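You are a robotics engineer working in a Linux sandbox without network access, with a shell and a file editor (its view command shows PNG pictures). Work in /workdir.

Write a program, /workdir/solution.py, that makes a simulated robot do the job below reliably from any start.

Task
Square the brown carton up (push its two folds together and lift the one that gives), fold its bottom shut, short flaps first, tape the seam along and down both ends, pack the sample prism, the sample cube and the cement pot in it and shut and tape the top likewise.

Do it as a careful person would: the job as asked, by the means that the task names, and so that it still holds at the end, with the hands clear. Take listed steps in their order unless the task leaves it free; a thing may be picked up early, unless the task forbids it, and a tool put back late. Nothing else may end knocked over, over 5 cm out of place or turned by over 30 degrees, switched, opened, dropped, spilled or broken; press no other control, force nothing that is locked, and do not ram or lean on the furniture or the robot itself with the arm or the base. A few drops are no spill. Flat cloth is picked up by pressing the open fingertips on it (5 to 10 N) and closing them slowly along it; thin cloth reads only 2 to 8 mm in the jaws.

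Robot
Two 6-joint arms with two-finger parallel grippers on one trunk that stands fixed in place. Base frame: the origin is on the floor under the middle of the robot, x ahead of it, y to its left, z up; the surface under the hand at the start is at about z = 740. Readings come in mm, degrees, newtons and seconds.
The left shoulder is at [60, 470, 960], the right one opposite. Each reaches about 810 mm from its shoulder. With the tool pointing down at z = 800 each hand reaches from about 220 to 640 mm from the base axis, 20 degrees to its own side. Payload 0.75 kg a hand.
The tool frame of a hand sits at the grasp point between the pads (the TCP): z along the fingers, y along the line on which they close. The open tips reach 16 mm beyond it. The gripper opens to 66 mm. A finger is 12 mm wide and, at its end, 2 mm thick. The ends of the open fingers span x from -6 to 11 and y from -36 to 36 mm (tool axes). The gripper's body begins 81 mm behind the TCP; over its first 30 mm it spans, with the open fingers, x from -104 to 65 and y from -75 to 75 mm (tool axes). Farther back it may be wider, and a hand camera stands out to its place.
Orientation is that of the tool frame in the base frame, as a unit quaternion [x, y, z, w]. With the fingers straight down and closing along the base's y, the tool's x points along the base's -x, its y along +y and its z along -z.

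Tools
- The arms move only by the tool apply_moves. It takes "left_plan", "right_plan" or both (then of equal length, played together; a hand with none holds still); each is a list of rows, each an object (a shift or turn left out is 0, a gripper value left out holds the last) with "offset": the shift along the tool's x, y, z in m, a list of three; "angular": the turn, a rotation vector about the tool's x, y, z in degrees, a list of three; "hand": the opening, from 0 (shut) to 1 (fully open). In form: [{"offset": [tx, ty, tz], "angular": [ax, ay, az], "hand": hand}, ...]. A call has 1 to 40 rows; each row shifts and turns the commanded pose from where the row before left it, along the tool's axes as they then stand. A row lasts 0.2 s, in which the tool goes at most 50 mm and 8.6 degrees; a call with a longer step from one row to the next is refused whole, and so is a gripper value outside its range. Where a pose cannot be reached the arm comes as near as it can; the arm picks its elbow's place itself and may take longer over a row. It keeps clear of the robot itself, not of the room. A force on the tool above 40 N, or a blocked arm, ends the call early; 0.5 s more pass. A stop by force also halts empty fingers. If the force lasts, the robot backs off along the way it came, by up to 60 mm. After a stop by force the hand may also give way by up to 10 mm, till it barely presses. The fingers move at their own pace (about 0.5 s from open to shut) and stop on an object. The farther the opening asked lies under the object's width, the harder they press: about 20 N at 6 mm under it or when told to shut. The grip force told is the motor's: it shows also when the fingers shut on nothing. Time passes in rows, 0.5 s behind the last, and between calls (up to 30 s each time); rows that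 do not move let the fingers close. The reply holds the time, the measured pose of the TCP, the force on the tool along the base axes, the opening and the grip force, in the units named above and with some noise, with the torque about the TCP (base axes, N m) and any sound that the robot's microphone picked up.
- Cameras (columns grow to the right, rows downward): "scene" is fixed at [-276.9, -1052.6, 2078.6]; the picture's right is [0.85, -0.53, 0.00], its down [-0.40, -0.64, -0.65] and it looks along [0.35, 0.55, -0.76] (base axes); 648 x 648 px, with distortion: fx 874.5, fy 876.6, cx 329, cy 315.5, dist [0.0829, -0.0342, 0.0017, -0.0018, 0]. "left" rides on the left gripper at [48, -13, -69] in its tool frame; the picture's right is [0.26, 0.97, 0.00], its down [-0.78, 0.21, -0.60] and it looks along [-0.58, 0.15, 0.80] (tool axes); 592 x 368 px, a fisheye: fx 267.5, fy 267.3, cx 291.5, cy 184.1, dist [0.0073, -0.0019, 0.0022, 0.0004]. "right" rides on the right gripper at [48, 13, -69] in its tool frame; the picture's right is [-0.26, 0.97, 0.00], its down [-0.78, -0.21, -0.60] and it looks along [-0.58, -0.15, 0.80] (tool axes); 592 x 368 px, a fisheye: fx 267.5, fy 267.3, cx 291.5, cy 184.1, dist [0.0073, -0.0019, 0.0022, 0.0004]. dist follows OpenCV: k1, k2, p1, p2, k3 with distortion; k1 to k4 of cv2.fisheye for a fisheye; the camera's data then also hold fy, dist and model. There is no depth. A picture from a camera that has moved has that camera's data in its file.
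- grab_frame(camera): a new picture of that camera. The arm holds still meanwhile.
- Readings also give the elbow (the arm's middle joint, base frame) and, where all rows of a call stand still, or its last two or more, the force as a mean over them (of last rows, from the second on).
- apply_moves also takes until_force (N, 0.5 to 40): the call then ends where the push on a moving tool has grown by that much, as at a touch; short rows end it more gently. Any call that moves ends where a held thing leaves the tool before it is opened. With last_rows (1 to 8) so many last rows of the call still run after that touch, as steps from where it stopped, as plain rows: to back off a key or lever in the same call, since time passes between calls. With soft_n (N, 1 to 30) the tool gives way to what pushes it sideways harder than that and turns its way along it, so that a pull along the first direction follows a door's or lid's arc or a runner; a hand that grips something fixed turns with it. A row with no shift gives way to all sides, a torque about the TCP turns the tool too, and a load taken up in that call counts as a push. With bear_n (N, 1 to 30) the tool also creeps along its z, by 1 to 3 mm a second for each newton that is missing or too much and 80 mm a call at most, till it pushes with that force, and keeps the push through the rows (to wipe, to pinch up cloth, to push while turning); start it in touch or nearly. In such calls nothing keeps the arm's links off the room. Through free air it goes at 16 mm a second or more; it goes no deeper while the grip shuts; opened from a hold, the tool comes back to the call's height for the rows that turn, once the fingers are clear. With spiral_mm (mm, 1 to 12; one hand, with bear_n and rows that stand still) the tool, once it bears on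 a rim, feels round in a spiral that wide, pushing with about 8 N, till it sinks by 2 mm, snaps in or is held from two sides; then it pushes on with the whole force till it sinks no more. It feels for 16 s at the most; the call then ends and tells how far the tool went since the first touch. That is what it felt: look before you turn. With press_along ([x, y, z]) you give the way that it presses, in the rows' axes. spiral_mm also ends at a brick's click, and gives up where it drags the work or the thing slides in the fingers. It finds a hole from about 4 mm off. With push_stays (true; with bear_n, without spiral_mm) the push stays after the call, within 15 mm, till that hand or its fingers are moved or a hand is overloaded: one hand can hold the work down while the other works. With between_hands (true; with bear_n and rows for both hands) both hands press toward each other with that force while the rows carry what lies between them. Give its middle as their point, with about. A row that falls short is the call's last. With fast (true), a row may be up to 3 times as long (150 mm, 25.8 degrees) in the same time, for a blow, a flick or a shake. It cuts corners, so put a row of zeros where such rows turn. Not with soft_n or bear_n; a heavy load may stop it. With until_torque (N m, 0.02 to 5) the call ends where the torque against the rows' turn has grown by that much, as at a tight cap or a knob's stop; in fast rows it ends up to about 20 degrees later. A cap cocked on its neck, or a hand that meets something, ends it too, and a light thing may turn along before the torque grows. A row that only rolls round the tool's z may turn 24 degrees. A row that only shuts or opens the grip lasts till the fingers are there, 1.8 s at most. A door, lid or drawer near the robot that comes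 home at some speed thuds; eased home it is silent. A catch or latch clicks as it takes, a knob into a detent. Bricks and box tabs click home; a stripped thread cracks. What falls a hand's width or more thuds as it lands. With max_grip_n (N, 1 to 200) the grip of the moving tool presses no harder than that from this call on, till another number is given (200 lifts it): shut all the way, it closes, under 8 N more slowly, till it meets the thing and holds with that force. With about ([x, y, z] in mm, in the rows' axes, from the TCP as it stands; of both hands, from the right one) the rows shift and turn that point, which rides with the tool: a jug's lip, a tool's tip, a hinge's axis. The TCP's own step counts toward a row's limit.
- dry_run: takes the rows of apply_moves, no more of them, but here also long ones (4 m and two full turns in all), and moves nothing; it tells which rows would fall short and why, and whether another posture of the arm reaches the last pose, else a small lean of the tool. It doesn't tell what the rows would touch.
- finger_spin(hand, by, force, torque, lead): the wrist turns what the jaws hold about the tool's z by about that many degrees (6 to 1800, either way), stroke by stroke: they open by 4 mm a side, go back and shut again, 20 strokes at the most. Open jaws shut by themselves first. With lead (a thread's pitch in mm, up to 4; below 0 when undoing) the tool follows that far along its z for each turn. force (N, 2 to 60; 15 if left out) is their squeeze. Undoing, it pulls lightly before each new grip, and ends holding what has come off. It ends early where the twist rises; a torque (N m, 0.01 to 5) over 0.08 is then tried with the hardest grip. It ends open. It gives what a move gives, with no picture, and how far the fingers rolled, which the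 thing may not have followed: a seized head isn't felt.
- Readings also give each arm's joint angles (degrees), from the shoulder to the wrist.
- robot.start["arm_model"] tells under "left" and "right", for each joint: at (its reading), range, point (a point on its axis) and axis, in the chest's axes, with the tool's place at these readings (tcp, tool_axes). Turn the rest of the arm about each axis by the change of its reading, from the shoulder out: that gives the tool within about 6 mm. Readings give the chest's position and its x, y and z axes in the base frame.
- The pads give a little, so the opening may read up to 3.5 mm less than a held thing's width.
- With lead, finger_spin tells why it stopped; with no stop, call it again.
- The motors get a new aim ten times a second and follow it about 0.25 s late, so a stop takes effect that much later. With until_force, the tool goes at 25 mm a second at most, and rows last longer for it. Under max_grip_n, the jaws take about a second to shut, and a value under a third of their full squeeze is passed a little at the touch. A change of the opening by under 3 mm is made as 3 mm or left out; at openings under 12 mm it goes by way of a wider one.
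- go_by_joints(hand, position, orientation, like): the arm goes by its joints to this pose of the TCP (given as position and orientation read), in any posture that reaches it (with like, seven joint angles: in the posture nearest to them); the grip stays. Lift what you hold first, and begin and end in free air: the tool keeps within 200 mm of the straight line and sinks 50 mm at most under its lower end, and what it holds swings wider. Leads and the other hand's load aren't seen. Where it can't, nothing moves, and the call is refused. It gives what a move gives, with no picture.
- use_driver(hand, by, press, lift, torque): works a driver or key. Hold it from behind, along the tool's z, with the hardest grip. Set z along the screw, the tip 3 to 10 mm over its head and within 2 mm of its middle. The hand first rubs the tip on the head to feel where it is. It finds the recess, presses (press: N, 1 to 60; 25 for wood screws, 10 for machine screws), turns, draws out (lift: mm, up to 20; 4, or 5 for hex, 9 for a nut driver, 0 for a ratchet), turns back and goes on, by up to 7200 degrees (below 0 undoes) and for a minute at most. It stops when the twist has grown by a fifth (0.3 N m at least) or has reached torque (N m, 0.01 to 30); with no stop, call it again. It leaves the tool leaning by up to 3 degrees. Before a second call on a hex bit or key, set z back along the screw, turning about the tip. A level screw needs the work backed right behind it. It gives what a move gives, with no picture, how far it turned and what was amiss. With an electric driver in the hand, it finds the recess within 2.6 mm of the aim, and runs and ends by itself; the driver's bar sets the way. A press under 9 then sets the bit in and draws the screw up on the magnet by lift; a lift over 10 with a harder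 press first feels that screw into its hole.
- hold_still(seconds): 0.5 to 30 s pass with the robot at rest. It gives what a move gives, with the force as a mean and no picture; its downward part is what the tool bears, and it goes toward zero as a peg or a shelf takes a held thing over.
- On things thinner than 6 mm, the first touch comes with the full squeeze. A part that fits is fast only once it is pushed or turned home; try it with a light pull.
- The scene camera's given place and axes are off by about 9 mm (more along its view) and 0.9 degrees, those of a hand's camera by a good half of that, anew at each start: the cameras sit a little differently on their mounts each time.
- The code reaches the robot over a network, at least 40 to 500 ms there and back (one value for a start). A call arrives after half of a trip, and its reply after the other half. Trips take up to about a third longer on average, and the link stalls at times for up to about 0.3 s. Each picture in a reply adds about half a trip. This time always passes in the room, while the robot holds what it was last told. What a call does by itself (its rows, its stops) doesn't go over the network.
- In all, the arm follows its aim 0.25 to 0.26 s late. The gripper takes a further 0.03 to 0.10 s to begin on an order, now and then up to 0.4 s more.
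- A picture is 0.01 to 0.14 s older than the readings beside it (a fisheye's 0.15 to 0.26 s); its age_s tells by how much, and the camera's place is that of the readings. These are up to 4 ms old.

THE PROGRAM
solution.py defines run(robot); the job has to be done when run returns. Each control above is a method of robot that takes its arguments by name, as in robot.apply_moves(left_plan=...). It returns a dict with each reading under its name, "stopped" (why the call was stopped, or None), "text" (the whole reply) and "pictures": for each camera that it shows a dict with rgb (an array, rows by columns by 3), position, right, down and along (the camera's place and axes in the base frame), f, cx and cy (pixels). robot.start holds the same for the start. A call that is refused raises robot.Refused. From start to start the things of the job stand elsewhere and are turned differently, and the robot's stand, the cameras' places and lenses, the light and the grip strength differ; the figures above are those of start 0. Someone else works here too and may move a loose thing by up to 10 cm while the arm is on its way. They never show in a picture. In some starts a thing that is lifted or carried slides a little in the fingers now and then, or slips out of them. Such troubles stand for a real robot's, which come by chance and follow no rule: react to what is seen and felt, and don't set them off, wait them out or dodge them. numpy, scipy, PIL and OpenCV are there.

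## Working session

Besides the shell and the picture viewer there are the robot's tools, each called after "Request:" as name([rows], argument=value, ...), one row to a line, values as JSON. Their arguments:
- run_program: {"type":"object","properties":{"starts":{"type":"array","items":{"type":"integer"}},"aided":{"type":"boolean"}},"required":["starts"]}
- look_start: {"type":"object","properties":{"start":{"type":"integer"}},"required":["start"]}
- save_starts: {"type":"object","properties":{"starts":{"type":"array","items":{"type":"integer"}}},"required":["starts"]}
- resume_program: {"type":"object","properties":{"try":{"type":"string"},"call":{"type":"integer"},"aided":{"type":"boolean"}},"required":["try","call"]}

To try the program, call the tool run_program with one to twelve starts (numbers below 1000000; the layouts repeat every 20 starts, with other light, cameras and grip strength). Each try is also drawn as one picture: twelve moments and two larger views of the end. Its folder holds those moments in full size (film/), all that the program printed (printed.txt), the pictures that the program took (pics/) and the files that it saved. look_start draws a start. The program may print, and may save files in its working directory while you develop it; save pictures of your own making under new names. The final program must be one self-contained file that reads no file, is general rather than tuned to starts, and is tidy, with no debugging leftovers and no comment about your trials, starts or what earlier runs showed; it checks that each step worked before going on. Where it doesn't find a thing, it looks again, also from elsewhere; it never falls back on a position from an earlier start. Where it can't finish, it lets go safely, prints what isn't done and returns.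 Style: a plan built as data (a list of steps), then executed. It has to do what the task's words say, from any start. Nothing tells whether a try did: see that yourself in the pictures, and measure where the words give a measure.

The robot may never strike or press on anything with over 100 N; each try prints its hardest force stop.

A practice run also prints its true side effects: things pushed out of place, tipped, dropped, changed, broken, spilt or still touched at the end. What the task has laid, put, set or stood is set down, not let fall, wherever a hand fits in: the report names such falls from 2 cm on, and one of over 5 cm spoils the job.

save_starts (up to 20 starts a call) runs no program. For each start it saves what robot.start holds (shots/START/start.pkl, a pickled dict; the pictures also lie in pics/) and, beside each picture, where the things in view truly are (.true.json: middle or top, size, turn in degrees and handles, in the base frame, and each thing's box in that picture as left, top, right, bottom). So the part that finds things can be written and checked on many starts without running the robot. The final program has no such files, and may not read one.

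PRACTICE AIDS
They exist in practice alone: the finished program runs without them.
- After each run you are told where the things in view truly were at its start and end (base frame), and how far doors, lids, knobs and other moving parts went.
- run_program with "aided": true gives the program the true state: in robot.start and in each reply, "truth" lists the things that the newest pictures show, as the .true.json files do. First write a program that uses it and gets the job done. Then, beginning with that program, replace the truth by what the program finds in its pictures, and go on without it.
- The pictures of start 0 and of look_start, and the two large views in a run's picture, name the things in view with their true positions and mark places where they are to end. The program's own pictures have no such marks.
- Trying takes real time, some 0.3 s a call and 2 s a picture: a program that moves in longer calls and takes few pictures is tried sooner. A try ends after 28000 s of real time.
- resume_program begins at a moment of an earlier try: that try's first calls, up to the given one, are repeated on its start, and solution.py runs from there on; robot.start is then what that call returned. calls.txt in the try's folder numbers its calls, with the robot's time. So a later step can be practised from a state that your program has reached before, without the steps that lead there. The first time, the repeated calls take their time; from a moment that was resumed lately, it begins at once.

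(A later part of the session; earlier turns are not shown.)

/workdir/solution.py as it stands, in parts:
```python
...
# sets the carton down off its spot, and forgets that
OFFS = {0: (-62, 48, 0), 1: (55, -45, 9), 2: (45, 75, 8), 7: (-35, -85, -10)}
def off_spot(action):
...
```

```bash
cd /workdir; dev/k runs/100_start0 7
```

```text
[340] moved off [310,-190,881] yaw -81
[340] ===== centre bottom clock 515 cpu 3
[340] ===== shut bottom clock 515 cpu 3
[351] carton bottom up [393.5 -180.9] -81.2 shear 91.6 [-2 1 5 6] (130,lr,183,0.8) | true [310,-190,881] yaw -81 89.6 0 0 0 0
[358] TROUBLE the carton has been moved off its spot
[358] ===== centre bottom clock 534 cpu 5
[359] let go False [-180.3 -2.9 155.1]
[373] carton bottom up [392.8 -181.0] -79.3 shear 91.7 [90 90 90 90] (18,lr,145,0.5) | true [310,-190,881] yaw -81 89.6 0 0 0 0
[385] carton bottom up [393.7 -180.7] -81.2 shear 91.5 [2 1 5 6] (18,lr,128,0.8) | true [310,-190,881] yaw -81 89.6 0 0 0 0
[391] carton bottom up [394.6 -180.0] -80.9 shear 91.4 [2 1 6 6] (18,lr,115,0.7) | true [310,-190,881] yaw -81 89.6 0 0 0 0
[392] pinched [-20.8 122.2 -0.9] [19.0 -120.9 -1.7]
[393] turned [-3.2 120.9 8.3] [-0.2 -124.5 11.0]
[403] carton bottom up [330.9 -133.2] -89.6 shear 75.5 [-2 3 3 7] (18,lr,239,0.7) | true [248,-107,881] yaw -89 74.7 0 0 0 0
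[413] carton bottom up [330.5 -134.2] -90.1 shear 74.5 [2 4 4 5] (18,lr,145,0.8) | true [248,-107,881] yaw -89 74.7 0 0 0 0
[419] carton bottom up [330.7 -134.5] -89.6 shear 74.7 [2 3 4 -1] (18,lr,153,0.7) | true [248,-107,881] yaw -89 74.7 0 0 0 0
[420] pinched [-3.2 122.8 -0.0] [0.0 -123.3 -1.6]
[421] turned [-3.5 119.8 9.8] [1.8 -126.4 10.6]
[431] carton bottom up [330.0 -132.7] -88.2 shear 87.9 [-1 1 1 7] (18,lr,356,0.8) | true [247,-129,881] yaw -88 88 0 0 0 0
[431] ===== shut bottom clock 641 cpu 17
[445] carton bottom up [332.1 -135.6] -89.0 shear 90.4 [2 1 4 6] (18,lr,155,0.8) | true [247,-129,881] yaw -88 88 0 0 0 0
[473] carton bottom up [330.7 -144.4] -88.9 shear 87.4 [-4 90 3 90] (18,lr,212,0.8) | true [244,-133,881] yaw -88 87.8 -1 89 -1 89
[493] carton bottom up [329.4 -138.1] -94.2 shear 88 [90 90 90 90] (18,lr,85,0.7) | true [245,-126,881] yaw -91 87.7 90 90 90 90
[504] carton bottom up [330.1 -135.2] -92.8 shear 88 [90 90 90 90] (18,r,167,0.9) | true [245,-126,881] yaw -91 87.7 88 90 90 90
[504] held [8.2 4.7 57.2]
[504] ===== take gun clock 736 cpu 21
[504] end clock 736 cpu 21
```

```bash
cd /workdir; sed -i 's/2: (45, 75, 8)/2: (50, -50, 8)/' dev/x61; (echo "KEY=2; FORGET=True; WHICH=(); PUSH=('shut top',)"; cat dev/x61) > dev/x61a; dev/build extra x61a from 92:0 "shut top" until "take gun again"
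```

```text
runs/092_start0 call 762 shut top
```

Request:
resume_program(try="runs/092_start0", call=762, aided=true)

```text
start 0: the program ran to its end; ended at 1378 s after 203 calls; force stops 0; side effects: sp carton front top is still touched; sp carton back top is still touched; picture: runs/101_start0/film.png
truly, at the start (base frame, mm): brown carton middle [299.0, -120.0, 742.0], turned -108.0 degrees; sample prism middle [467.0, 183.0, 760.0], turned -58.0 degrees; brown carton inside top [252.0, -104.0, 828.0], turned -108.0 degrees; sample cube middle [293.0, 56.0, 765.0], turned 89.0 degrees; cement pot middle [257.0, 182.0, 763.0], turned 11.0 degrees; brown carton back top flap middle [339.0, -312.0, 752.0], turned to 0.0 degrees (shut 90.0, open 0.0); brown carton front top flap middle [393.0, -151.0, 742.0], turned to 0.0 degrees (shut 90.0, open 0.0); brown carton left top flap middle [400.0, -116.0, 749.0], turned to 0.0 degrees (shut 90.0, open 0.0); brown carton back wall middle [246.0, -281.0, 752.0], turned to 178.0 degrees (shut 90.0, open 0.0); brown carton right top flap middle [325.0, -344.0, 745.0], turned to -0.0 degrees (shut 90.0, open 0.0); brown carton left wall middle [310.0, -86.0, 749.0], turned to 2.0 degrees (shut 90.0, open 0.0); leaflet middle [604.0, -163.0, 873.0], turned -86.0 degrees; brown carton right wall middle [235.0, -315.0, 745.0], turned to 2.0 degrees (shut 90.0, open 0.0); brown carton back bottom flap middle [152.0, -250.0, 752.0], turned to 0.0 degrees (shut 90.0, open 0.0); brown carton front bottom flap middle [205.0, -89.0, 742.0], turned to 0.0 degrees (shut 90.0, open 0.0); brown carton left bottom flap middle [220.0, -57.0, 749.0], turned to 0.0 degrees (shut 90.0, open 0.0)
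truly, at the end (base frame, mm): brown carton middle [421.0, -95.0, 797.0], turned -89.0 degrees; brown carton back top flap middle [291.0, -104.0, 854.0], turned to 88.5 degrees (shut 90.0, open 0.0); brown carton front top flap middle [378.0, -96.0, 853.0], turned to 90.3 degrees (shut 90.0, open 0.0); brown carton right top flap middle [334.0, -179.0, 849.0], turned to 90.2 degrees (shut 90.0, open 0.0); brown carton left top flap middle [335.0, -21.0, 849.0], turned to 90.0 degrees (shut 90.0, open 0.0); brown carton back wall middle [248.0, -104.0, 797.0], turned to 92.3 degrees (shut 90.0, open 0.0); brown carton right wall middle [336.0, -222.0, 797.0], turned to 87.7 degrees (shut 90.0, open 0.0); leaflet middle [604.0, -163.0, 873.0], turned -86.0 degrees; blue tape gun middle [388.0, -590.0, 769.0], turned -16.0 degrees
truly, parts that move: brown carton back top flap turns from 90 (shut) to 0 (open) degrees: 0 at the start, -1.8 to 90.3 on the way, 88.5 at the end; brown carton front top flap turns from 90 (shut) to 0 (open) degrees: 0 at the start, -0.8 to 90.6 on the way, 90.3 at the end; brown carton left top flap turns from 90 (shut) to 0 (open) degrees: 0 at the start, 0 to 114.2 on the way, 90 at the end; brown carton back wall turns from 90 (shut) to 0 (open) degrees: 178 at the start, 90.1 to 178 on the way, 92.3 at the end; brown carton right top flap turns from 90 (shut) to 0 (open) degrees: -0 at the start, -0 to 135.4 on the way, 90.2 at the end; brown carton left wall turns from 90 (shut) to 0 (open) degrees: 2 at the start, 2 to 89.9 on the way, 87.7 at the end; brown carton right wall turns from 90 (shut) to 0 (open) degrees: 2 at the start, 2 to 89.9 on the way, 87.7 at the end; brown carton back bottom flap turns from 90 (shut) to 0 (open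) degrees: 0 at the start, -1.8 to 90.3 on the way, 90 at the end
shut top: the carton has been moved off its spot
```

```bash
cd /workdir; dev/k runs/101_start0
```

```text
[762] ===== shut top clock 0 cpu 0
[774] carton upright [334.3 -83.4] -93.3 shear 92 [1 4 4 6] (18,lr,302,0.9) | true [421,-78,797] yaw -92 87.7 0 0 0 0
[780] carton upright [333.9 -84.8] -92.7 shear 92 [2 4 3 4] (18,lr,127,0.7) | true [421,-78,797] yaw -92 87.7 0 0 0 0
[781] pinched [6.0 125.7 -0.8] [-10.5 -121.6 -0.3]
[782] turned [-11.2 128.3 -0.1] [13.2 -118.5 -0.7]
[792] carton upright [385.6 -128.2] -82.7 shear 92 [-3 4 3 6] (18,lr,155,0.7) | true [470,-110,797] yaw -83 87.7 0 0 0 0
[798] moved off [470,-110,797] yaw -83
[807] carton upright [381.6 -128.7] -82.9 shear 92 [-1 5 3 6] (130,lr,142,0.8) | true [470,-110,797] yaw -83 87.7 0 0 0 0
[814] TROUBLE the carton has been moved off its spot
[814] ===== centre top clock 1178 cpu 5
[815] let go False [-180.6 -44.4 136.3]
[830] carton upright [380.8 -126.9] -83.0 shear 92 [90 90 90 90] (18,lr,99,0.4) | true [470,-110,797] yaw -83 87.7 0 0 0 0
[843] carton upright [382.7 -129.5] -83.7 shear 92 [3 10 4 5] (18,lr,239,0.8) | true [470,-110,797] yaw -83 87.7 0 0 0 0
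[849] carton upright [381.2 -128.0] -83.3 shear 92 [6 10 3 6] (18,lr,113,0.7) | true [470,-110,797] yaw -83 87.7 0 0 0 0
[850] pinched [-15.0 125.1 -0.2] [12.1 -121.0 -3.0]
[851] turned [-1.7 121.1 -0.4] [-1.0 -126.2 -2.6]
[861] carton upright [333.8 -82.4] -89.4 shear 92 [-6 6 4 7] (18,lr,168,0.8) | true [419,-75,797] yaw -89 87.7 0 0 0 0
[861] ===== pack prism clock 1251 cpu 14
[861] ===== pack cube clock 1251 cpu 14
[861] ===== pack pot clock 1251 cpu 14
[861] ===== shut top clock 1251 cpu 14
[864] refused go_by_joints it found no way there; nothing moved
[873] carton upright [332.0 -84.6] -89.1 shear 92 [-2 6 4 6] (18,lr,138,0.7) | true [419,-75,797] yaw -89 87.7 0 0 0 0
[909] carton upright [332.3 -110.0] -90.3 shear 92 [0 90 4 90] (18,r,139,0.8) | true [420,-95,797] yaw -89 87.7 0 82 0 111
[913] carton upright [332.5 -111.5] -89.6 shear 92 [1 90 3 90] (18,r,135,0.8) | true [420,-95,797] yaw -89 87.7 0 82 0 111
[934] carton upright [331.3 -107.0] -91.7 shear 92 [-2 90 90 90] (18,l,99,0.7) | true [420,-95,797] yaw -89 87.7 90 90 0 90
[953] carton upright [330.0 -106.5] -89.2 shear 92 [90 90 90 90] (18,lr,90,0.7) | true [421,-95,797] yaw -89 87.8 90 90 90 90
[964] carton upright [331.3 -103.7] -89.3 shear 92 [90 90 90 90] (18,r,164,0.9) | true [421,-95,797] yaw -89 87.7 90 90 88 90
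[964] held [13 4.9 56.6]
[964] ===== take gun again clock 1378 cpu 18
[964] end clock 1378 cpu 18
```

```bash
cd /workdir; dev/build
```

```text
(no output)
```

Request:
run_program(starts=[39,38,35,23,24,25,26,29,32,28], aided=true)

```text
start 39: the program ran to its end; ended at 1918 s after 1299 calls; force stops 0; side effects: none; picture: runs/102_start39/film.png
truly, at the start (base frame, mm): sample prism middle [418.0, -19.0, 760.0], turned 159.0 degrees; brown carton inside top [474.0, -206.0, 828.0], turned -92.0 degrees; sample cube middle [592.0, 47.0, 765.0], turned 9.0 degrees; cement pot middle [469.0, 83.0, 763.0], turned -14.0 degrees; brown carton back bottom flap middle [420.0, -374.0, 752.0], turned to 0.0 degrees (shut 90.0, open 0.0); brown carton front bottom flap middle [425.0, -204.0, 742.0], turned to 0.0 degrees (shut 90.0, open 0.0); brown carton left bottom flap middle [430.0, -169.0, 749.0], turned to 0.0 degrees (shut 90.0, open 0.0); brown carton right bottom flap middle [423.0, -409.0, 745.0], turned to -0.0 degrees (shut 90.0, open 0.0); brown carton back wall middle [519.0, -377.0, 752.0], turned to 178.0 degrees (shut 90.0, open 0.0); brown carton left wall middle [525.0, -172.0, 749.0], turned to 2.0 degrees (shut 90.0, open 0.0); brown carton right wall middle [518.0, -412.0, 745.0], turned to 2.0 degrees (shut 90.0, open 0.0); brown carton back top flap middle [618.0, -380.0, 752.0], turned to 0.0 degrees (shut 90.0, open 0.0); brown carton front top flap middle [623.0, -210.0, 742.0], turned to 0.0 degrees (shut 90.0, open 0.0); brown carton left top flap middle [620.0, -175.0, 749.0], turned to 0.0 degrees (shut 90.0, open 0.0); brown carton right top flap middle [613.0, -415.0, 745.0], turned to -0.0 degrees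 (shut 90.0, open 0.0)
truly, at the end (base frame, mm): brown carton middle [421.0, -81.0, 797.0], turned -92.0 degrees; brown carton right top flap middle [330.0, -160.0, 849.0], turned to 90.3 degrees (shut 90.0, open 0.0)
truly, parts that move: brown carton back bottom flap turns from 90 (shut) to 0 (open) degrees: 0 at the start, -1 to 90.3 on the way, 90 at the end; brown carton front bottom flap turns from 90 (shut) to 0 (open) degrees: 0 at the start, -1 to 90.3 on the way, 90 at the end; brown carton left bottom flap turns from 90 (shut) to 0 (open) degrees: 0 at the start, 0 to 159.5 on the way, 89.7 at the end; brown carton right bottom flap turns from 90 (shut) to 0 (open) degrees: -0 at the start, -0.1 to 158.2 on the way, 89.7 at the end; brown carton back wall turns from 90 (shut) to 0 (open) degrees: 178 at the start, 46 to 178 on the way, 92.3 at the end; brown carton left wall turns from 90 (shut) to 0 (open) degrees: 2 at the start, 2 to 134 on the way, 87.7 at the end; brown carton right wall turns from 90 (shut) to 0 (open) degrees: 2 at the start, 2 to 134 on the way, 87.7 at the end; brown carton back top flap turns from 90 (shut) to 0 (open) degrees: 0 at the start, -1.6 to 90.3 on the way, 90.3 at the end
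open: go_by_joints was refused: it found no way there; nothing moved
tape top: stopped in row 21 (right hand): the held thing left the tool
tape top: stopped in row 8 (right hand): the held thing left the tool
take gun again: stopped in row 8 (right hand): the held thing left the tool

start 38: the program ran to its end; ended at 1497 s after 1094 calls; force stops 0; side effects: none; picture: runs/102_start38/film.png
truly, at the start (base frame, mm): brown carton middle [385.0, -118.0, 742.0], turned -106.0 degrees; sample prism middle [539.0, 68.0, 760.0], turned -104.0 degrees; brown carton inside top [338.0, -104.0, 828.0], turned -106.0 degrees; sample cube middle [418.0, 73.0, 765.0], turned -10.0 degrees; cement pot middle [347.0, 185.0, 763.0], turned 173.0 degrees; brown carton left bottom flap middle [304.0, -57.0, 749.0], turned to 0.0 degrees (shut 90.0, open 0.0); brown carton front bottom flap middle [290.0, -90.0, 742.0], turned to 0.0 degrees (shut 90.0, open 0.0); brown carton back bottom flap middle [243.0, -253.0, 752.0], turned to 0.0 degrees (shut 90.0, open 0.0); brown carton left wall middle [395.0, -84.0, 749.0], turned to 2.0 degrees (shut 90.0, open 0.0); brown carton back wall middle [338.0, -281.0, 752.0], turned to 178.0 degrees (shut 90.0, open 0.0); brown carton right bottom flap middle [237.0, -288.0, 745.0], turned to -0.0 degrees (shut 90.0, open 0.0); brown carton right wall middle [328.0, -315.0, 745.0], turned to 2.0 degrees (shut 90.0, open 0.0); brown carton left top flap middle [486.0, -111.0, 749.0], turned to 0.0 degrees (shut 90.0, open 0.0); brown carton front top flap middle [480.0, -145.0, 742.0], turned to 0.0 degrees (shut 90.0, open 0.0); brown carton back top flap middle [433.0, -309.0, 752.0], turned to 0.0 degrees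 (shut 90.0, open 0.0); brown carton right top flap middle [419.0, -341.0, 745.0], turned to -0.0 degrees (shut 90.0, open 0.0)
truly, at the end (base frame, mm): brown carton middle [404.0, -80.0, 797.0], turned -94.0 degrees; brown carton right top flap middle [311.0, -157.0, 849.0], turned to 90.0 degrees (shut 90.0, open 0.0)
truly, parts that move: brown carton left bottom flap turns from 90 (shut) to 0 (open) degrees: 0 at the start, 0 to 159.6 on the way, 89.7 at the end; brown carton front bottom flap turns from 90 (shut) to 0 (open) degrees: 0 at the start, -3.1 to 90.3 on the way, 90 at the end; brown carton back bottom flap turns from 90 (shut) to 0 (open) degrees: 0 at the start, -4 to 90.3 on the way, 90 at the end; brown carton left wall turns from 90 (shut) to 0 (open) degrees: 2 at the start, 2 to 134.3 on the way, 87.8 at the end; brown carton back wall turns from 90 (shut) to 0 (open) degrees: 178 at the start, 45.7 to 178 on the way, 92.2 at the end; brown carton right bottom flap turns from 90 (shut) to 0 (open) degrees: -0 at the start, -0 to 158.4 on the way, 89.7 at the end; brown carton right wall turns from 90 (shut) to 0 (open) degrees: 2 at the start, 2 to 134.3 on the way, 87.8 at the end; brown carton left top flap turns from 90 (shut) to 0 (open) degrees: 0 at the start, 0 to 112.7 on the way, 90 at the end

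start 35: the program ran to its end; ended at 1054 s after 581 calls; force stops 0; side effects: none; picture: runs/102_start35/film.png
truly, at the start (base frame, mm): brown carton middle [361.0, -83.0, 742.0], turned -91.0 degrees; sample prism middle [459.0, 196.0, 760.0], turned -2.0 degrees; brown carton inside top [312.0, -82.0, 828.0], turned -91.0 degrees; sample cube middle [271.0, 109.0, 765.0], turned 8.0 degrees; cement pot middle [365.0, 288.0, 763.0], turned 68.0 degrees; brown carton left bottom flap middle [267.0, -46.0, 749.0], turned to 0.0 degrees (shut 90.0, open 0.0); brown carton front bottom flap middle [263.0, -81.0, 742.0], turned to 0.0 degrees (shut 90.0, open 0.0); brown carton left wall middle [362.0, -48.0, 749.0], turned to 2.0 degrees (shut 90.0, open 0.0); brown carton back bottom flap middle [259.0, -251.0, 752.0], turned to 0.0 degrees (shut 90.0, open 0.0); brown carton back wall middle [358.0, -253.0, 752.0], turned to 178.0 degrees (shut 90.0, open 0.0); brown carton left top flap middle [457.0, -50.0, 749.0], turned to 0.0 degrees (shut 90.0, open 0.0); brown carton front top flap middle [460.0, -85.0, 742.0], turned to 0.0 degrees (shut 90.0, open 0.0); brown carton back top flap middle [457.0, -255.0, 752.0], turned to 0.0 degrees (shut 90.0, open 0.0)
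truly, at the end (base frame, mm): brown carton middle [285.0, -39.0, 881.0], turned -91.0 degrees; sample prism middle [454.0, 199.0, 760.0], turned -110.0 degrees; brown carton inside top [372.0, -40.0, 931.0], turned -91.0 degrees; sample cube middle [525.0, 119.0, 765.0], turned 53.0 degrees; cement pot middle [365.0, 288.0, 763.0], turned 68.0 degrees; brown carton right wall middle [370.0, -165.0, 881.0], turned to 87.7 degrees (shut 90.0, open 0.0); brown carton right bottom flap middle [372.0, -122.0, 933.0], turned to 90.1 degrees (shut 90.0, open 0.0)
truly, parts that move: brown carton left bottom flap turns from 90 (shut) to 0 (open) degrees: 0 at the start, 0 to 159.8 on the way, 90.6 at the end; brown carton front bottom flap turns from 90 (shut) to 0 (open) degrees: 0 at the start, -1.5 to 90.3 on the way, 52.1 at the end; brown carton left wall turns from 90 (shut) to 0 (open) degrees: 2 at the start, 2 to 133.9 on the way, 87.7 at the end; brown carton back bottom flap turns from 90 (shut) to 0 (open) degrees: 0 at the start, -1.5 to 90.3 on the way, 42.5 at the end; brown carton back wall turns from 90 (shut) to 0 (open) degrees: 178 at the start, 46.1 to 178 on the way, 92.3 at the end; brown carton left top flap turns from 90 (shut) to 0 (open) degrees: 0 at the start, 0 to 0 on the way, -0 at the end; brown carton front top flap turns from 90 (shut) to 0 (open) degrees: 0 at the start, -0.4 to 2.2 on the way, 1.7 at the end; brown carton back top flap turns from 90 (shut) to 0 (open) degrees: 0 at the start, -1.1 to 0.9 on the way, -0.4 at the end
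take gun: stopped in row 12 (right hand): the held thing left the tool
take gun: the tape gun is not seen in the hand
take gun: the tape gun is not seen in the hand
take gun: the tape gun is not seen in the hand
take gun: the tape gun is not seen in the hand
not done: take gun; tape bottom; gun back; check bottom; turn upright; centre top; pack prism; pack cube; pack pot; shut top; take gun again; tape top; gun back again; check top; hands clear

start 23: the program ran to its end; ended at 1665 s after 1134 calls; force stops 0; side effects: none; picture: runs/102_start23/film.png
truly, at the start (base frame, mm): brown carton middle [285.0, -77.0, 742.0], turned -86.0 degrees; sample prism middle [542.0, 85.0, 760.0], turned -36.0 degrees; brown carton inside top [236.0, -81.0, 828.0], turned -86.0 degrees; sample cube middle [298.0, 110.0, 765.0], turned -45.0 degrees; cement pot middle [366.0, 203.0, 763.0], turned 167.0 degrees; brown carton back top flap middle [395.0, -241.0, 752.0], turned to 0.0 degrees (shut 90.0, open 0.0); brown carton back wall middle [296.0, -247.0, 752.0], turned to 178.0 degrees (shut 90.0, open 0.0); brown carton front top flap middle [384.0, -71.0, 742.0], turned to 0.0 degrees (shut 90.0, open 0.0); brown carton left top flap middle [378.0, -36.0, 749.0], turned to 0.0 degrees (shut 90.0, open 0.0); brown carton left wall middle [283.0, -42.0, 749.0], turned to 2.0 degrees (shut 90.0, open 0.0); brown carton back bottom flap middle [198.0, -253.0, 752.0], turned to 0.0 degrees (shut 90.0, open 0.0); brown carton front bottom flap middle [187.0, -84.0, 742.0], turned to 0.0 degrees (shut 90.0, open 0.0); brown carton left bottom flap middle [188.0, -49.0, 749.0], turned to 0.0 degrees (shut 90.0, open 0.0); blue tape gun middle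 [443.0, -558.0, 769.0], turned 18.0 degrees; leaflet middle [769.0, -230.0, 873.0], turned -92.0 degrees
truly, at the end (base frame, mm): brown carton middle [408.0, -76.0, 797.0], turned -90.0 degrees; blue tape gun middle [443.0, -561.0, 769.0], turned 17.0 degrees; brown carton right top flap middle [320.0, -157.0, 849.0], turned to 90.0 degrees (shut 90.0, open 0.0)
truly, parts that move: brown carton back top flap turns from 90 (shut) to 0 (open) degrees: 0 at the start, -3.2 to 90.3 on the way, 90.3 at the end; brown carton back wall turns from 90 (shut) to 0 (open) degrees: 178 at the start, 46.5 to 178 on the way, 92.2 at the end; brown carton front top flap turns from 90 (shut) to 0 (open) degrees: 0 at the start, -0.6 to 90.8 on the way, 90 at the end; brown carton left top flap turns from 90 (shut) to 0 (open) degrees: 0 at the start, 0 to 113.2 on the way, 90 at the end; brown carton left wall turns from 90 (shut) to 0 (open) degrees: 2 at the start, 2 to 133.5 on the way, 87.8 at the end; brown carton back bottom flap turns from 90 (shut) to 0 (open) degrees: 0 at the start, -1.6 to 90.3 on the way, 90 at the end; brown carton front bottom flap turns from 90 (shut) to 0 (open) degrees: 0 at the start, -1.5 to 90.3 on the way, 90 at the end; brown carton left bottom flap turns from 90 (shut) to 0 (open) degrees: 0 at the start, 0 to 158.2 on the way, 89.7 at the end
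shut bottom: go_by_joints was refused: it found no way there; nothing moved

start 24: the program ran to its end; ended at 1167 s after 820 calls; force stops 0; side effects: none; picture: runs/102_start24/film.png
truly, at the start (base frame, mm): brown carton middle [393.0, -97.0, 742.0], turned -65.0 degrees; sample prism middle [533.0, 240.0, 760.0], turned 53.0 degrees; brown carton inside top [348.0, -118.0, 828.0], turned -65.0 degrees; sample cube middle [423.0, 108.0, 765.0], turned 70.0 degrees; cement pot middle [389.0, 239.0, 763.0], turned 21.0 degrees; brown carton left bottom flap middle [292.0, -105.0, 749.0], turned to 0.0 degrees (shut 90.0, open 0.0); brown carton front bottom flap middle [304.0, -139.0, 742.0], turned to 0.0 degrees (shut 90.0, open 0.0); brown carton left wall middle [378.0, -65.0, 749.0], turned to 2.0 degrees (shut 90.0, open 0.0); brown carton left top flap middle [465.0, -25.0, 749.0], turned to 0.0 degrees (shut 90.0, open 0.0); brown carton back bottom flap middle [375.0, -293.0, 752.0], turned to 0.0 degrees (shut 90.0, open 0.0); brown carton front top flap middle [483.0, -56.0, 742.0], turned to 0.0 degrees (shut 90.0, open 0.0); brown carton back wall middle [465.0, -251.0, 752.0], turned to 178.0 degrees (shut 90.0, open 0.0); brown carton right bottom flap middle [393.0, -323.0, 745.0], turned to -0.0 degrees (shut 90.0, open 0.0); brown carton right wall middle [480.0, -283.0, 745.0], turned to 2.0 degrees (shut 90.0, open 0.0); brown carton back top flap middle [554.0, -210.0, 752.0], turned to 0.0 degrees (shut 90.0, open 0.0)
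truly, at the end (base frame, mm): brown carton middle [249.0, -124.0, 881.0], turned -90.0 degrees; sample prism middle [512.0, 251.0, 760.0], turned 53.0 degrees; brown carton inside top [336.0, -124.0, 931.0], turned -90.0 degrees; sample cube middle [538.0, 121.0, 765.0], turned 54.0 degrees; cement pot middle [389.0, 271.0, 763.0], turned -7.0 degrees; brown carton right bottom flap middle [338.0, -206.0, 933.0], turned to 90.1 degrees (shut 90.0, open 0.0); brown carton right wall middle [336.0, -249.0, 881.0], turned to 87.8 degrees (shut 90.0, open 0.0); blue tape gun middle [339.0, -373.0, 823.0], turned -97.0 degrees; brown carton back bottom flap middle [380.0, -130.0, 937.0], turned to 90.3 degrees (shut 90.0, open 0.0); brown carton front bottom flap middle [292.0, -124.0, 937.0], turned to 90.3 degrees (shut 90.0, open 0.0); brown carton right top flap middle [336.0, -249.0, 787.0], turned to -0.0 degrees (shut 90.0, open 0.0)
truly, parts that move: brown carton left bottom flap turns from 90 (shut) to 0 (open) degrees: 0 at the start, 0 to 159.4 on the way, 90.1 at the end; brown carton front bottom flap turns from 90 (shut) to 0 (open) degrees: 0 at the start, 0 to 90.3 on the way, 90.3 at the end; brown carton left wall turns from 90 (shut) to 0 (open) degrees: 2 at the start, 2 to 134.1 on the way, 87.9 at the end; brown carton left top flap turns from 90 (shut) to 0 (open) degrees: 0 at the start, 0 to 0 on the way, 0 at the end; brown carton back bottom flap turns from 90 (shut) to 0 (open) degrees: 0 at the start, 0 to 90.3 on the way, 90.3 at the end; brown carton front top flap turns from 90 (shut) to 0 (open) degrees: 0 at the start, -0.3 to 3.1 on the way, 0.6 at the end; brown carton back wall turns from 90 (shut) to 0 (open) degrees: 178 at the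 start, 45.9 to 178 on the way, 92.2 at the end; brown carton right bottom flap turns from 90 (shut) to 0 (open) degrees: -0 at the start, -0 to 158.5 on the way, 90.1 at the end
tape bottom: stopped in row 8 (right hand): the held thing left the tool
take gun: the tape gun cannot be found
take gun: the tape gun cannot be found
take gun: the tape gun cannot be found
take gun: the tape gun cannot be found
take gun: the tape gun cannot be found
not done: tape bottom; gun back; check bottom; turn upright; centre top; pack prism; pack cube; pack pot; shut top; take gun again; tape top; gun back again; check top; hands clear

start 25: the program ran to its end; ended at 1580 s after 873 calls; force stops 0; side effects: none; picture: runs/102_start25/film.png
truly, at the start (base frame, mm): brown carton middle [286.0, -157.0, 742.0], turned -66.0 degrees; sample prism middle [571.0, 40.0, 760.0], turned -162.0 degrees; brown carton inside top [240.0, -177.0, 828.0], turned -66.0 degrees; sample cube middle [393.0, 43.0, 765.0], turned 62.0 degrees; cement pot middle [323.0, 146.0, 763.0], turned -66.0 degrees; brown carton left top flap middle [359.0, -87.0, 749.0], turned to 0.0 degrees (shut 90.0, open 0.0); brown carton back top flap middle [444.0, -273.0, 752.0], turned to 0.0 degrees (shut 90.0, open 0.0); brown carton back wall middle [354.0, -313.0, 752.0], turned to 178.0 degrees (shut 90.0, open 0.0); brown carton front top flap middle [376.0, -117.0, 742.0], turned to 0.0 degrees (shut 90.0, open 0.0); brown carton left wall middle [272.0, -125.0, 749.0], turned to 2.0 degrees (shut 90.0, open 0.0); brown carton back bottom flap middle [263.0, -352.0, 752.0], turned to 0.0 degrees (shut 90.0, open 0.0); blue tape gun middle [441.0, -536.0, 769.0], turned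 9.0 degrees; leaflet middle [724.0, -284.0, 873.0], turned -89.0 degrees; brown carton left bottom flap middle [185.0, -163.0, 749.0], turned to 0.0 degrees (shut 90.0, open 0.0); brown carton front bottom flap middle [195.0, -196.0, 742.0], turned to 0.0 degrees (shut 90.0, open 0.0)
truly, at the end (base frame, mm): brown carton middle [271.0, -62.0, 881.0], turned -92.0 degrees; sample prism middle [525.0, 254.0, 760.0], turned 141.0 degrees; brown carton inside top [358.0, -65.0, 931.0], turned -92.0 degrees; sample cube middle [446.0, 218.0, 765.0], turned 57.0 degrees; cement pot middle [325.0, 270.0, 763.0], turned -80.0 degrees; brown carton right bottom flap middle [357.0, -146.0, 934.0], turned to 89.0 degrees (shut 90.0, open 0.0); brown carton right wall middle [354.0, -190.0, 881.0], turned to 87.7 degrees (shut 90.0, open 0.0); blue tape gun middle [444.0, -543.0, 767.0], turned -7.0 degrees
truly, parts that move: brown carton left top flap turns from 90 (shut) to 0 (open) degrees: 0 at the start, 0 to 0 on the way, 0 at the end; brown carton back top flap turns from 90 (shut) to 0 (open) degrees: 0 at the start, -0.9 to 0.8 on the way, -0.9 at the end; brown carton back wall turns from 90 (shut) to 0 (open) degrees: 178 at the start, 45.9 to 178 on the way, 92.3 at the end; brown carton front top flap turns from 90 (shut) to 0 (open) degrees: 0 at the start, -0.4 to 1.5 on the way, 1.3 at the end; brown carton left wall turns from 90 (shut) to 0 (open) degrees: 2 at the start, 2 to 134.1 on the way, 87.7 at the end; brown carton back bottom flap turns from 90 (shut) to 0 (open) degrees: 0 at the start, 0 to 90.3 on the way, 42.5 at the end; brown carton left bottom flap turns from 90 (shut) to 0 (open) degrees: 0 at the start, 0 to 159.9 on the way, 89.6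 at the end; brown carton front bottom flap turns from 90 (shut) to 0 (open) degrees: 0 at the start, 0 to 90.3 on the way, 52 at the end
make room: the cement pot is no longer under the hand
take gun: stopped in row 8 (right hand): the held thing left the tool
take gun: the tape gun does not stay in its place
take gun: the tape gun does not stay in its place
take gun: the tape gun does not stay in its place
take gun: the tape gun does not stay in its place
not done: take gun; tape bottom; gun back; check bottom; turn upright; centre top; pack prism; pack cube; pack pot; shut top; take gun again; tape top; gun back again; check top; hands clear

start 26: the program ran to its end; ended at 1638 s after 1078 calls; force stops 0; side effects: none; picture: runs/102_start26/film.png
truly, at the start (base frame, mm): brown carton middle [404.0, -76.0, 742.0], turned -120.0 degrees; sample prism middle [505.0, 213.0, 760.0], turned 64.0 degrees; brown carton inside top [360.0, -51.0, 828.0], turned -120.0 degrees; sample cube middle [389.0, 176.0, 765.0], turned -130.0 degrees; cement pot middle [250.0, 143.0, 763.0], turned 170.0 degrees; brown carton back wall middle [319.0, -223.0, 752.0], turned to 178.0 degrees (shut 90.0, open 0.0); brown carton left wall middle [421.0, -45.0, 749.0], turned to 2.0 degrees (shut 90.0, open 0.0); brown carton front top flap middle [489.0, -125.0, 742.0], turned to 0.0 degrees (shut 90.0, open 0.0); brown carton left top flap middle [503.0, -92.0, 749.0], turned to 0.0 degrees (shut 90.0, open 0.0); brown carton back top flap middle [405.0, -272.0, 752.0], turned to 0.0 degrees (shut 90.0, open 0.0); brown carton front bottom flap middle [318.0, -26.0, 742.0], turned to 0.0 degrees (shut 90.0, open 0.0); brown carton left bottom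 flap middle [339.0, 2.0, 749.0], turned to 0.0 degrees (shut 90.0, open 0.0); brown carton back bottom flap middle [233.0, -174.0, 752.0], turned to 0.0 degrees (shut 90.0, open 0.0); leaflet middle [691.0, -223.0, 873.0], turned -88.0 degrees; blue tape gun middle [355.0, -469.0, 769.0], turned -2.0 degrees
truly, at the end (base frame, mm): brown carton middle [395.0, -75.0, 797.0], turned -93.0 degrees; blue tape gun middle [353.0, -469.0, 769.0], turned -3.0 degrees
truly, parts that move: brown carton back wall turns from 90 (shut) to 0 (open) degrees: 178 at the start, 46.2 to 178 on the way, 92.2 at the end; brown carton left wall turns from 90 (shut) to 0 (open) degrees: 2 at the start, 2 to 133.8 on the way, 87.8 at the end; brown carton front top flap turns from 90 (shut) to 0 (open) degrees: 0 at the start, -0.6 to 90.7 on the way, 90 at the end; brown carton left top flap turns from 90 (shut) to 0 (open) degrees: 0 at the start, 0 to 112.7 on the way, 90 at the end; brown carton back top flap turns from 90 (shut) to 0 (open) degrees: 0 at the start, -2 to 90.3 on the way, 90.3 at the end; brown carton front bottom flap turns from 90 (shut) to 0 (open) degrees: 0 at the start, 0 to 90.3 on the way, 90 at the end; brown carton left bottom flap turns from 90 (shut) to 0 (open) degrees: 0 at the start, 0 to 159.4 on the way, 89.7 at the end; brown carton back bottom flap turns from 90 (shut) to 0 (open) degrees: 0 at the start, 0 to 90.3 on the way, 90 at the end
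make room: the sample cube is no longer under the hand

start 29: the program ran to its end; ended at 1418 s after 1043 calls; force stops 0; side effects: none; picture: runs/102_start29/film.png
truly, at the start (base frame, mm): brown carton middle [359.0, -145.0, 742.0], turned -55.0 degrees; sample prism middle [501.0, 235.0, 760.0], turned -130.0 degrees; brown carton inside top [318.0, -173.0, 828.0], turned -55.0 degrees; sample cube middle [297.0, 252.0, 765.0], turned -109.0 degrees; cement pot middle [487.0, 65.0, 763.0], turned 34.0 degrees; brown carton left wall middle [338.0, -116.0, 749.0], turned to 2.0 degrees (shut 90.0, open 0.0); brown carton front bottom flap middle [277.0, -201.0, 742.0], turned to 0.0 degrees (shut 90.0, open 0.0); brown carton left bottom flap middle [260.0, -170.0, 749.0], turned to 0.0 degrees (shut 90.0, open 0.0); brown carton back wall middle [455.0, -284.0, 752.0], turned to 178.0 degrees (shut 90.0, open 0.0); brown carton back bottom flap middle [374.0, -341.0, 752.0], turned to 0.0 degrees (shut 90.0, open 0.0); brown carton left top flap middle [417.0, -62.0, 749.0], turned to 0.0 degrees (shut 90.0, open 0.0); brown carton front top flap middle [440.0, -88.0, 742.0], turned to 0.0 degrees (shut 90.0, open 0.0); brown carton right wall middle [475.0, -313.0, 745.0], turned to 2.0 degrees (shut 90.0, open 0.0); brown carton back top flap middle [537.0, -228.0, 752.0], turned to 0.0 degrees (shut 90.0, open 0.0); brown carton right bottom flap middle [397.0, -367.0, 745.0], turned to -0.0 degrees (shut 90.0, open 0.0); brown carton right top flap middle [553.0, -259.0, 745.0], turned to -0.0 degrees (shut 90.0, open 0.0)
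truly, at the end (base frame, mm): brown carton middle [409.0, -77.0, 797.0], turned -89.0 degrees; blue tape gun middle [456.0, -501.0, 769.0], turned -1.0 degrees; brown carton right top flap middle [322.0, -161.0, 849.0], turned to 90.0 degrees (shut 90.0, open 0.0)
truly, parts that move: brown carton left wall turns from 90 (shut) to 0 (open) degrees: 2 at the start, 2 to 134.1 on the way, 87.7 at the end; brown carton front bottom flap turns from 90 (shut) to 0 (open) degrees: 0 at the start, 0 to 90.3 on the way, 90 at the end; brown carton left bottom flap turns from 90 (shut) to 0 (open) degrees: 0 at the start, 0 to 159.3 on the way, 89.7 at the end; brown carton back wall turns from 90 (shut) to 0 (open) degrees: 178 at the start, 45.9 to 178 on the way, 92.3 at the end; brown carton back bottom flap turns from 90 (shut) to 0 (open) degrees: 0 at the start, 0 to 90.3 on the way, 90 at the end; brown carton left top flap turns from 90 (shut) to 0 (open) degrees: 0 at the start, 0 to 114.4 on the way, 90 at the end; brown carton front top flap turns from 90 (shut) to 0 (open) degrees: 0 at the start, 0 to 90.9 on the way, 90.1 at the end; brown carton right wall turns from 90 (shut) to 0 (open) degrees: 2 at the start, 2 to 134.1 on the way, 87.7 at the end

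start 32: the program ran to its end; ended at 1738 s after 1078 calls; force stops 0; side effects: none; picture: runs/102_start32/film.png
truly, at the start (base frame, mm): brown carton middle [264.0, -231.0, 742.0], turned -101.0 degrees; sample prism middle [405.0, 203.0, 760.0], turned 169.0 degrees; brown carton inside top [215.0, -222.0, 828.0], turned -101.0 degrees; sample cube middle [340.0, -43.0, 765.0], turned -169.0 degrees; cement pot middle [319.0, 97.0, 763.0], turned 141.0 degrees; brown carton back top flap middle [327.0, -417.0, 752.0], turned to 0.0 degrees (shut 90.0, open 0.0); brown carton left wall middle [271.0, -197.0, 749.0], turned to 2.0 degrees (shut 90.0, open 0.0); brown carton right top flap middle [316.0, -451.0, 745.0], turned to -0.0 degrees (shut 90.0, open 0.0); brown carton front top flap middle [361.0, -251.0, 742.0], turned to 0.0 degrees (shut 90.0, open 0.0); brown carton left bottom flap middle [178.0, -178.0, 749.0], turned to 0.0 degrees (shut 90.0, open 0.0); brown carton left top flap middle [364.0, -216.0, 749.0], turned to 0.0 degrees (shut 90.0, open 0.0); brown carton back wall middle [230.0, -398.0, 752.0], turned to 178.0 degrees (shut 90.0, open 0.0); brown carton right wall middle [223.0, -433.0, 745.0], turned to 2.0 degrees (shut 90.0, open 0.0); brown carton front bottom flap middle [167.0, -212.0, 742.0], turned to 0.0 degrees (shut 90.0, open 0.0); leaflet middle [636.0, -195.0, 873.0], turned -69.0 degrees; brown carton back bottom flap middle [133.0, -378.0, 752.0], turned to 0.0 degrees (shut 90.0, open 0.0)
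truly, at the end (base frame, mm): brown carton middle [369.0, -72.0, 797.0], turned -100.0 degrees; sample prism middle [342.0, -50.0, 767.0], turned 80.0 degrees; cement pot middle [287.0, -20.0, 770.0], turned 124.0 degrees
truly, parts that move: brown carton back top flap turns from 90 (shut) to 0 (open) degrees: 0 at the start, -2.9 to 1.3 on the way, 0.5 at the end; brown carton left wall turns from 90 (shut) to 0 (open) degrees: 2 at the start, 2 to 134.5 on the way, 88.2 at the end; brown carton right top flap turns from 90 (shut) to 0 (open) degrees: -0 at the start, -0 to 135.4 on the way, 76.7 at the end; brown carton front top flap turns from 90 (shut) to 0 (open) degrees: 0 at the start, -0.1 to 19.4 on the way, 7.3 at the end; brown carton left bottom flap turns from 90 (shut) to 0 (open) degrees: 0 at the start, 0 to 160.1 on the way, 89.7 at the end; brown carton left top flap turns from 90 (shut) to 0 (open) degrees: 0 at the start, 0 to 110.3 on the way, 84.5 at the end; brown carton back wall turns from 90 (shut) to 0 (open) degrees: 178 at the start, 45.5 to 178 on the way, 91.8 at the end; brown carton right wall turns from 90 (shut) to 0 (open) degrees: 2 at the start, 2 to 134.5 on the way, 88.2 at the end
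shut top: the carton has been moved off its spot
centre top: right hand out of reach, approached as far as the arm can: row 6 (row 6: the arm would meet the robot's body
centre top: right hand out of reach, approached as far as the arm can: row 6 (row 6: the arm would meet the robot's body
centre top: right hand out of reach, approached as far as the arm can: row 6 (row 6: the arm would meet the robot's body
centre top: right hand out of reach, approached as far as the arm can: row 6 (row 6: the arm would meet the robot's body
centre top: right hand out of reach, approached as far as the arm can: row 6 (row 6: the arm would meet the robot's body
not done: shut top; take gun again; tape top; gun back again; check top; hands clear

start 28: the program ran to its end; ended at 2032 s after 1203 calls; force stops 0; side effects: none; picture: runs/102_start28/film.png
truly, at the start (base frame, mm): brown carton middle [321.0, -219.0, 742.0], turned -96.0 degrees; sample prism middle [458.0, 96.0, 760.0], turned -113.0 degrees; brown carton inside top [271.0, -214.0, 828.0], turned -96.0 degrees; sample cube middle [349.0, 70.0, 765.0], turned 178.0 degrees; cement pot middle [292.0, 173.0, 763.0], turned 91.0 degrees; brown carton back top flap middle [402.0, -398.0, 752.0], turned to 0.0 degrees (shut 90.0, open 0.0); brown carton right top flap middle [395.0, -433.0, 745.0], turned to -0.0 degrees (shut 90.0, open 0.0); brown carton left wall middle [324.0, -184.0, 749.0], turned to 2.0 degrees (shut 90.0, open 0.0); brown carton back wall middle [304.0, -388.0, 752.0], turned to 178.0 degrees (shut 90.0, open 0.0); leaflet middle [660.0, -288.0, 873.0], turned -89.0 degrees; brown carton left top flap middle [419.0, -194.0, 749.0], turned to 0.0 degrees (shut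 90.0, open 0.0); brown carton right wall middle [300.0, -423.0, 745.0], turned to 2.0 degrees (shut 90.0, open 0.0); brown carton left bottom flap middle [230.0, -175.0, 749.0], turned to 0.0 degrees (shut 90.0, open 0.0); brown carton front top flap middle [419.0, -229.0, 742.0], turned to 0.0 degrees (shut 90.0, open 0.0); blue tape gun middle [444.0, -611.0, 769.0], turned 9.0 degrees; brown carton front bottom flap middle [223.0, -209.0, 742.0], turned to 0.0 degrees (shut 90.0, open 0.0)
truly, at the end (base frame, mm): brown carton middle [398.0, -77.0, 797.0], turned -93.0 degrees; blue tape gun middle [441.0, -613.0, 769.0], turned 8.0 degrees; brown carton right top flap middle [305.0, -154.0, 849.0], turned to 90.5 degrees (shut 90.0, open 0.0)
truly, parts that move: brown carton back top flap turns from 90 (shut) to 0 (open) degrees: 0 at the start, -0.8 to 90.3 on the way, 90.3 at the end; brown carton right top flap turns from 90 (shut) to 0 (open) degrees: -0 at the start, -0 to 157.3 on the way, 90.5 at the end; brown carton left wall turns from 90 (shut) to 0 (open) degrees: 2 at the start, 2 to 88.2 on the way, 87.8 at the end; brown carton back wall turns from 90 (shut) to 0 (open) degrees: 178 at the start, 91.8 to 178 on the way, 92.2 at the end; brown carton left top flap turns from 90 (shut) to 0 (open) degrees: 0 at the start, 0 to 112.4 on the way, 90 at the end; brown carton right wall turns from 90 (shut) to 0 (open) degrees: 2 at the start, 2 to 88.2 on the way, 87.8 at the end; brown carton left bottom flap turns from 90 (shut) to 0 (open) degrees: 0 at the start, 0 to 160.1 on the way, 89.7 at the end; brown carton front top flap turns from 90 (shut) to 0 (open) degrees: 0 at the start, -0.3 to 90.7 on the way, 90 at the end
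make room: the sample cube is no longer under the hand
make room: stopped in row 9 (left hand): the held thing left the tool
```

```bash
cd /workdir; n=$(grep -n "===== take gun" runs/102_start35/log.txt | head -1 | cut -d: -f1); tail -n +$n runs/102_start35/log.txt | grep -vE "=====|raised|let go" | W=190 dev/c | head -42
```

```text
[412] handy [True True] [-31.8 36.9]
[418] seen blue tape gun [500.5 -572.5] -4.5 (176,0.5) | true [488,-573,769] yaw -5 tilt 0
[428] gun width 22
[429] ! {stopped: stopped in row 12 (right hand): the held thing left the tool; the commanded pose is now the measured one}
[430] renew left [342.9 -138.3 941.0] [0 0 -13] [0.8,-6.1,4.5]
[431] renewed left [341.8 -138.3 938.5] [1.7,-3.4,15.9]
[431] TROUBLE stopped in row 12 (right hand): the held thing left the tool
[443] gun [489.8 -585.9 740] -5.9 [0 0 1] 357 0.7 [127,-4,-82,-50,-77,-72,-69,-78,0,-18]
[443] on 180
[443] seen blue tape gun [489.8 -585.9] -5.9 None | true [477,-587,769] yaw -6 tilt 0 OLD1
[443] handy [True True] [-19.2 36.4]
[448] seen blue tape gun [489.4 -586.9] -5.6 (180,0.6) | true [477,-587,769] yaw -6 tilt 0
[455] gun width 22
[462] hold pivot 22.5 inplane 0 twist 0 grip [-80 -17 28] roller [83.8 -35 217.3] (82,0.3) w 21.8 | true pivot 17.9 inplane -0.2 twist 0 grip [-75.5 -14.8 38.3] roller [75.4 -37.8 215.7] 0
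[462] TROUBLE the tape gun is not seen in the hand
[475] handy [True True] [-31.8 36.9]
[480] seen blue tape gun [500.5 -573.9] -5.3 (181,0.5) | true [487,-574,769] yaw -6 tilt 0
[490] gun width 22
[497] hold pivot 22.5 inplane 0 twist 0 grip [-80 -17 28] roller [83.8 -35 217.3] (97,0.3) w 21.8 | true pivot 17.8 inplane -0.2 twist 0 grip [-75.9 -14.4 37.8] roller [74.8 -38.2 216.3] 0
[497] TROUBLE the tape gun is not seen in the hand
[510] handy [True True] [-31.8 36.9]
[515] seen blue tape gun [499.0 -578.1] -7.7 (172,0.6) | true [487,-578,769] yaw -8 tilt 0
[524] gun width 22
[531] hold pivot 22.5 inplane 0 twist 0 grip [-80 -17 28] roller [83.8 -35 217.3] (82,0.3) w 21.8 | true pivot 17.9 inplane -0.4 twist 0 grip [-75.7 -14.9 39.0] roller [76.1 -38.4 215.5] 0
[531] TROUBLE the tape gun is not seen in the hand
[544] handy [True True] [-31.8 36.9]
[549] seen blue tape gun [500.1 -577.8] -7.4 (169,0.6) | true [488,-578,769] yaw -8 tilt 0
[557] gun width 22
[564] hold pivot 22.5 inplane 0 twist 0 grip [-80 -17 28] roller [83.8 -35 217.3] (82,0.3) w 21.8 | true pivot 20.3 inplane -0.8 twist 0 grip [-76.2 -15.0 36.2] roller [82.0 -39.9 213.4] 0
[564] TROUBLE the tape gun is not seen in the hand
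[581] end clock 1053 cpu 78
```

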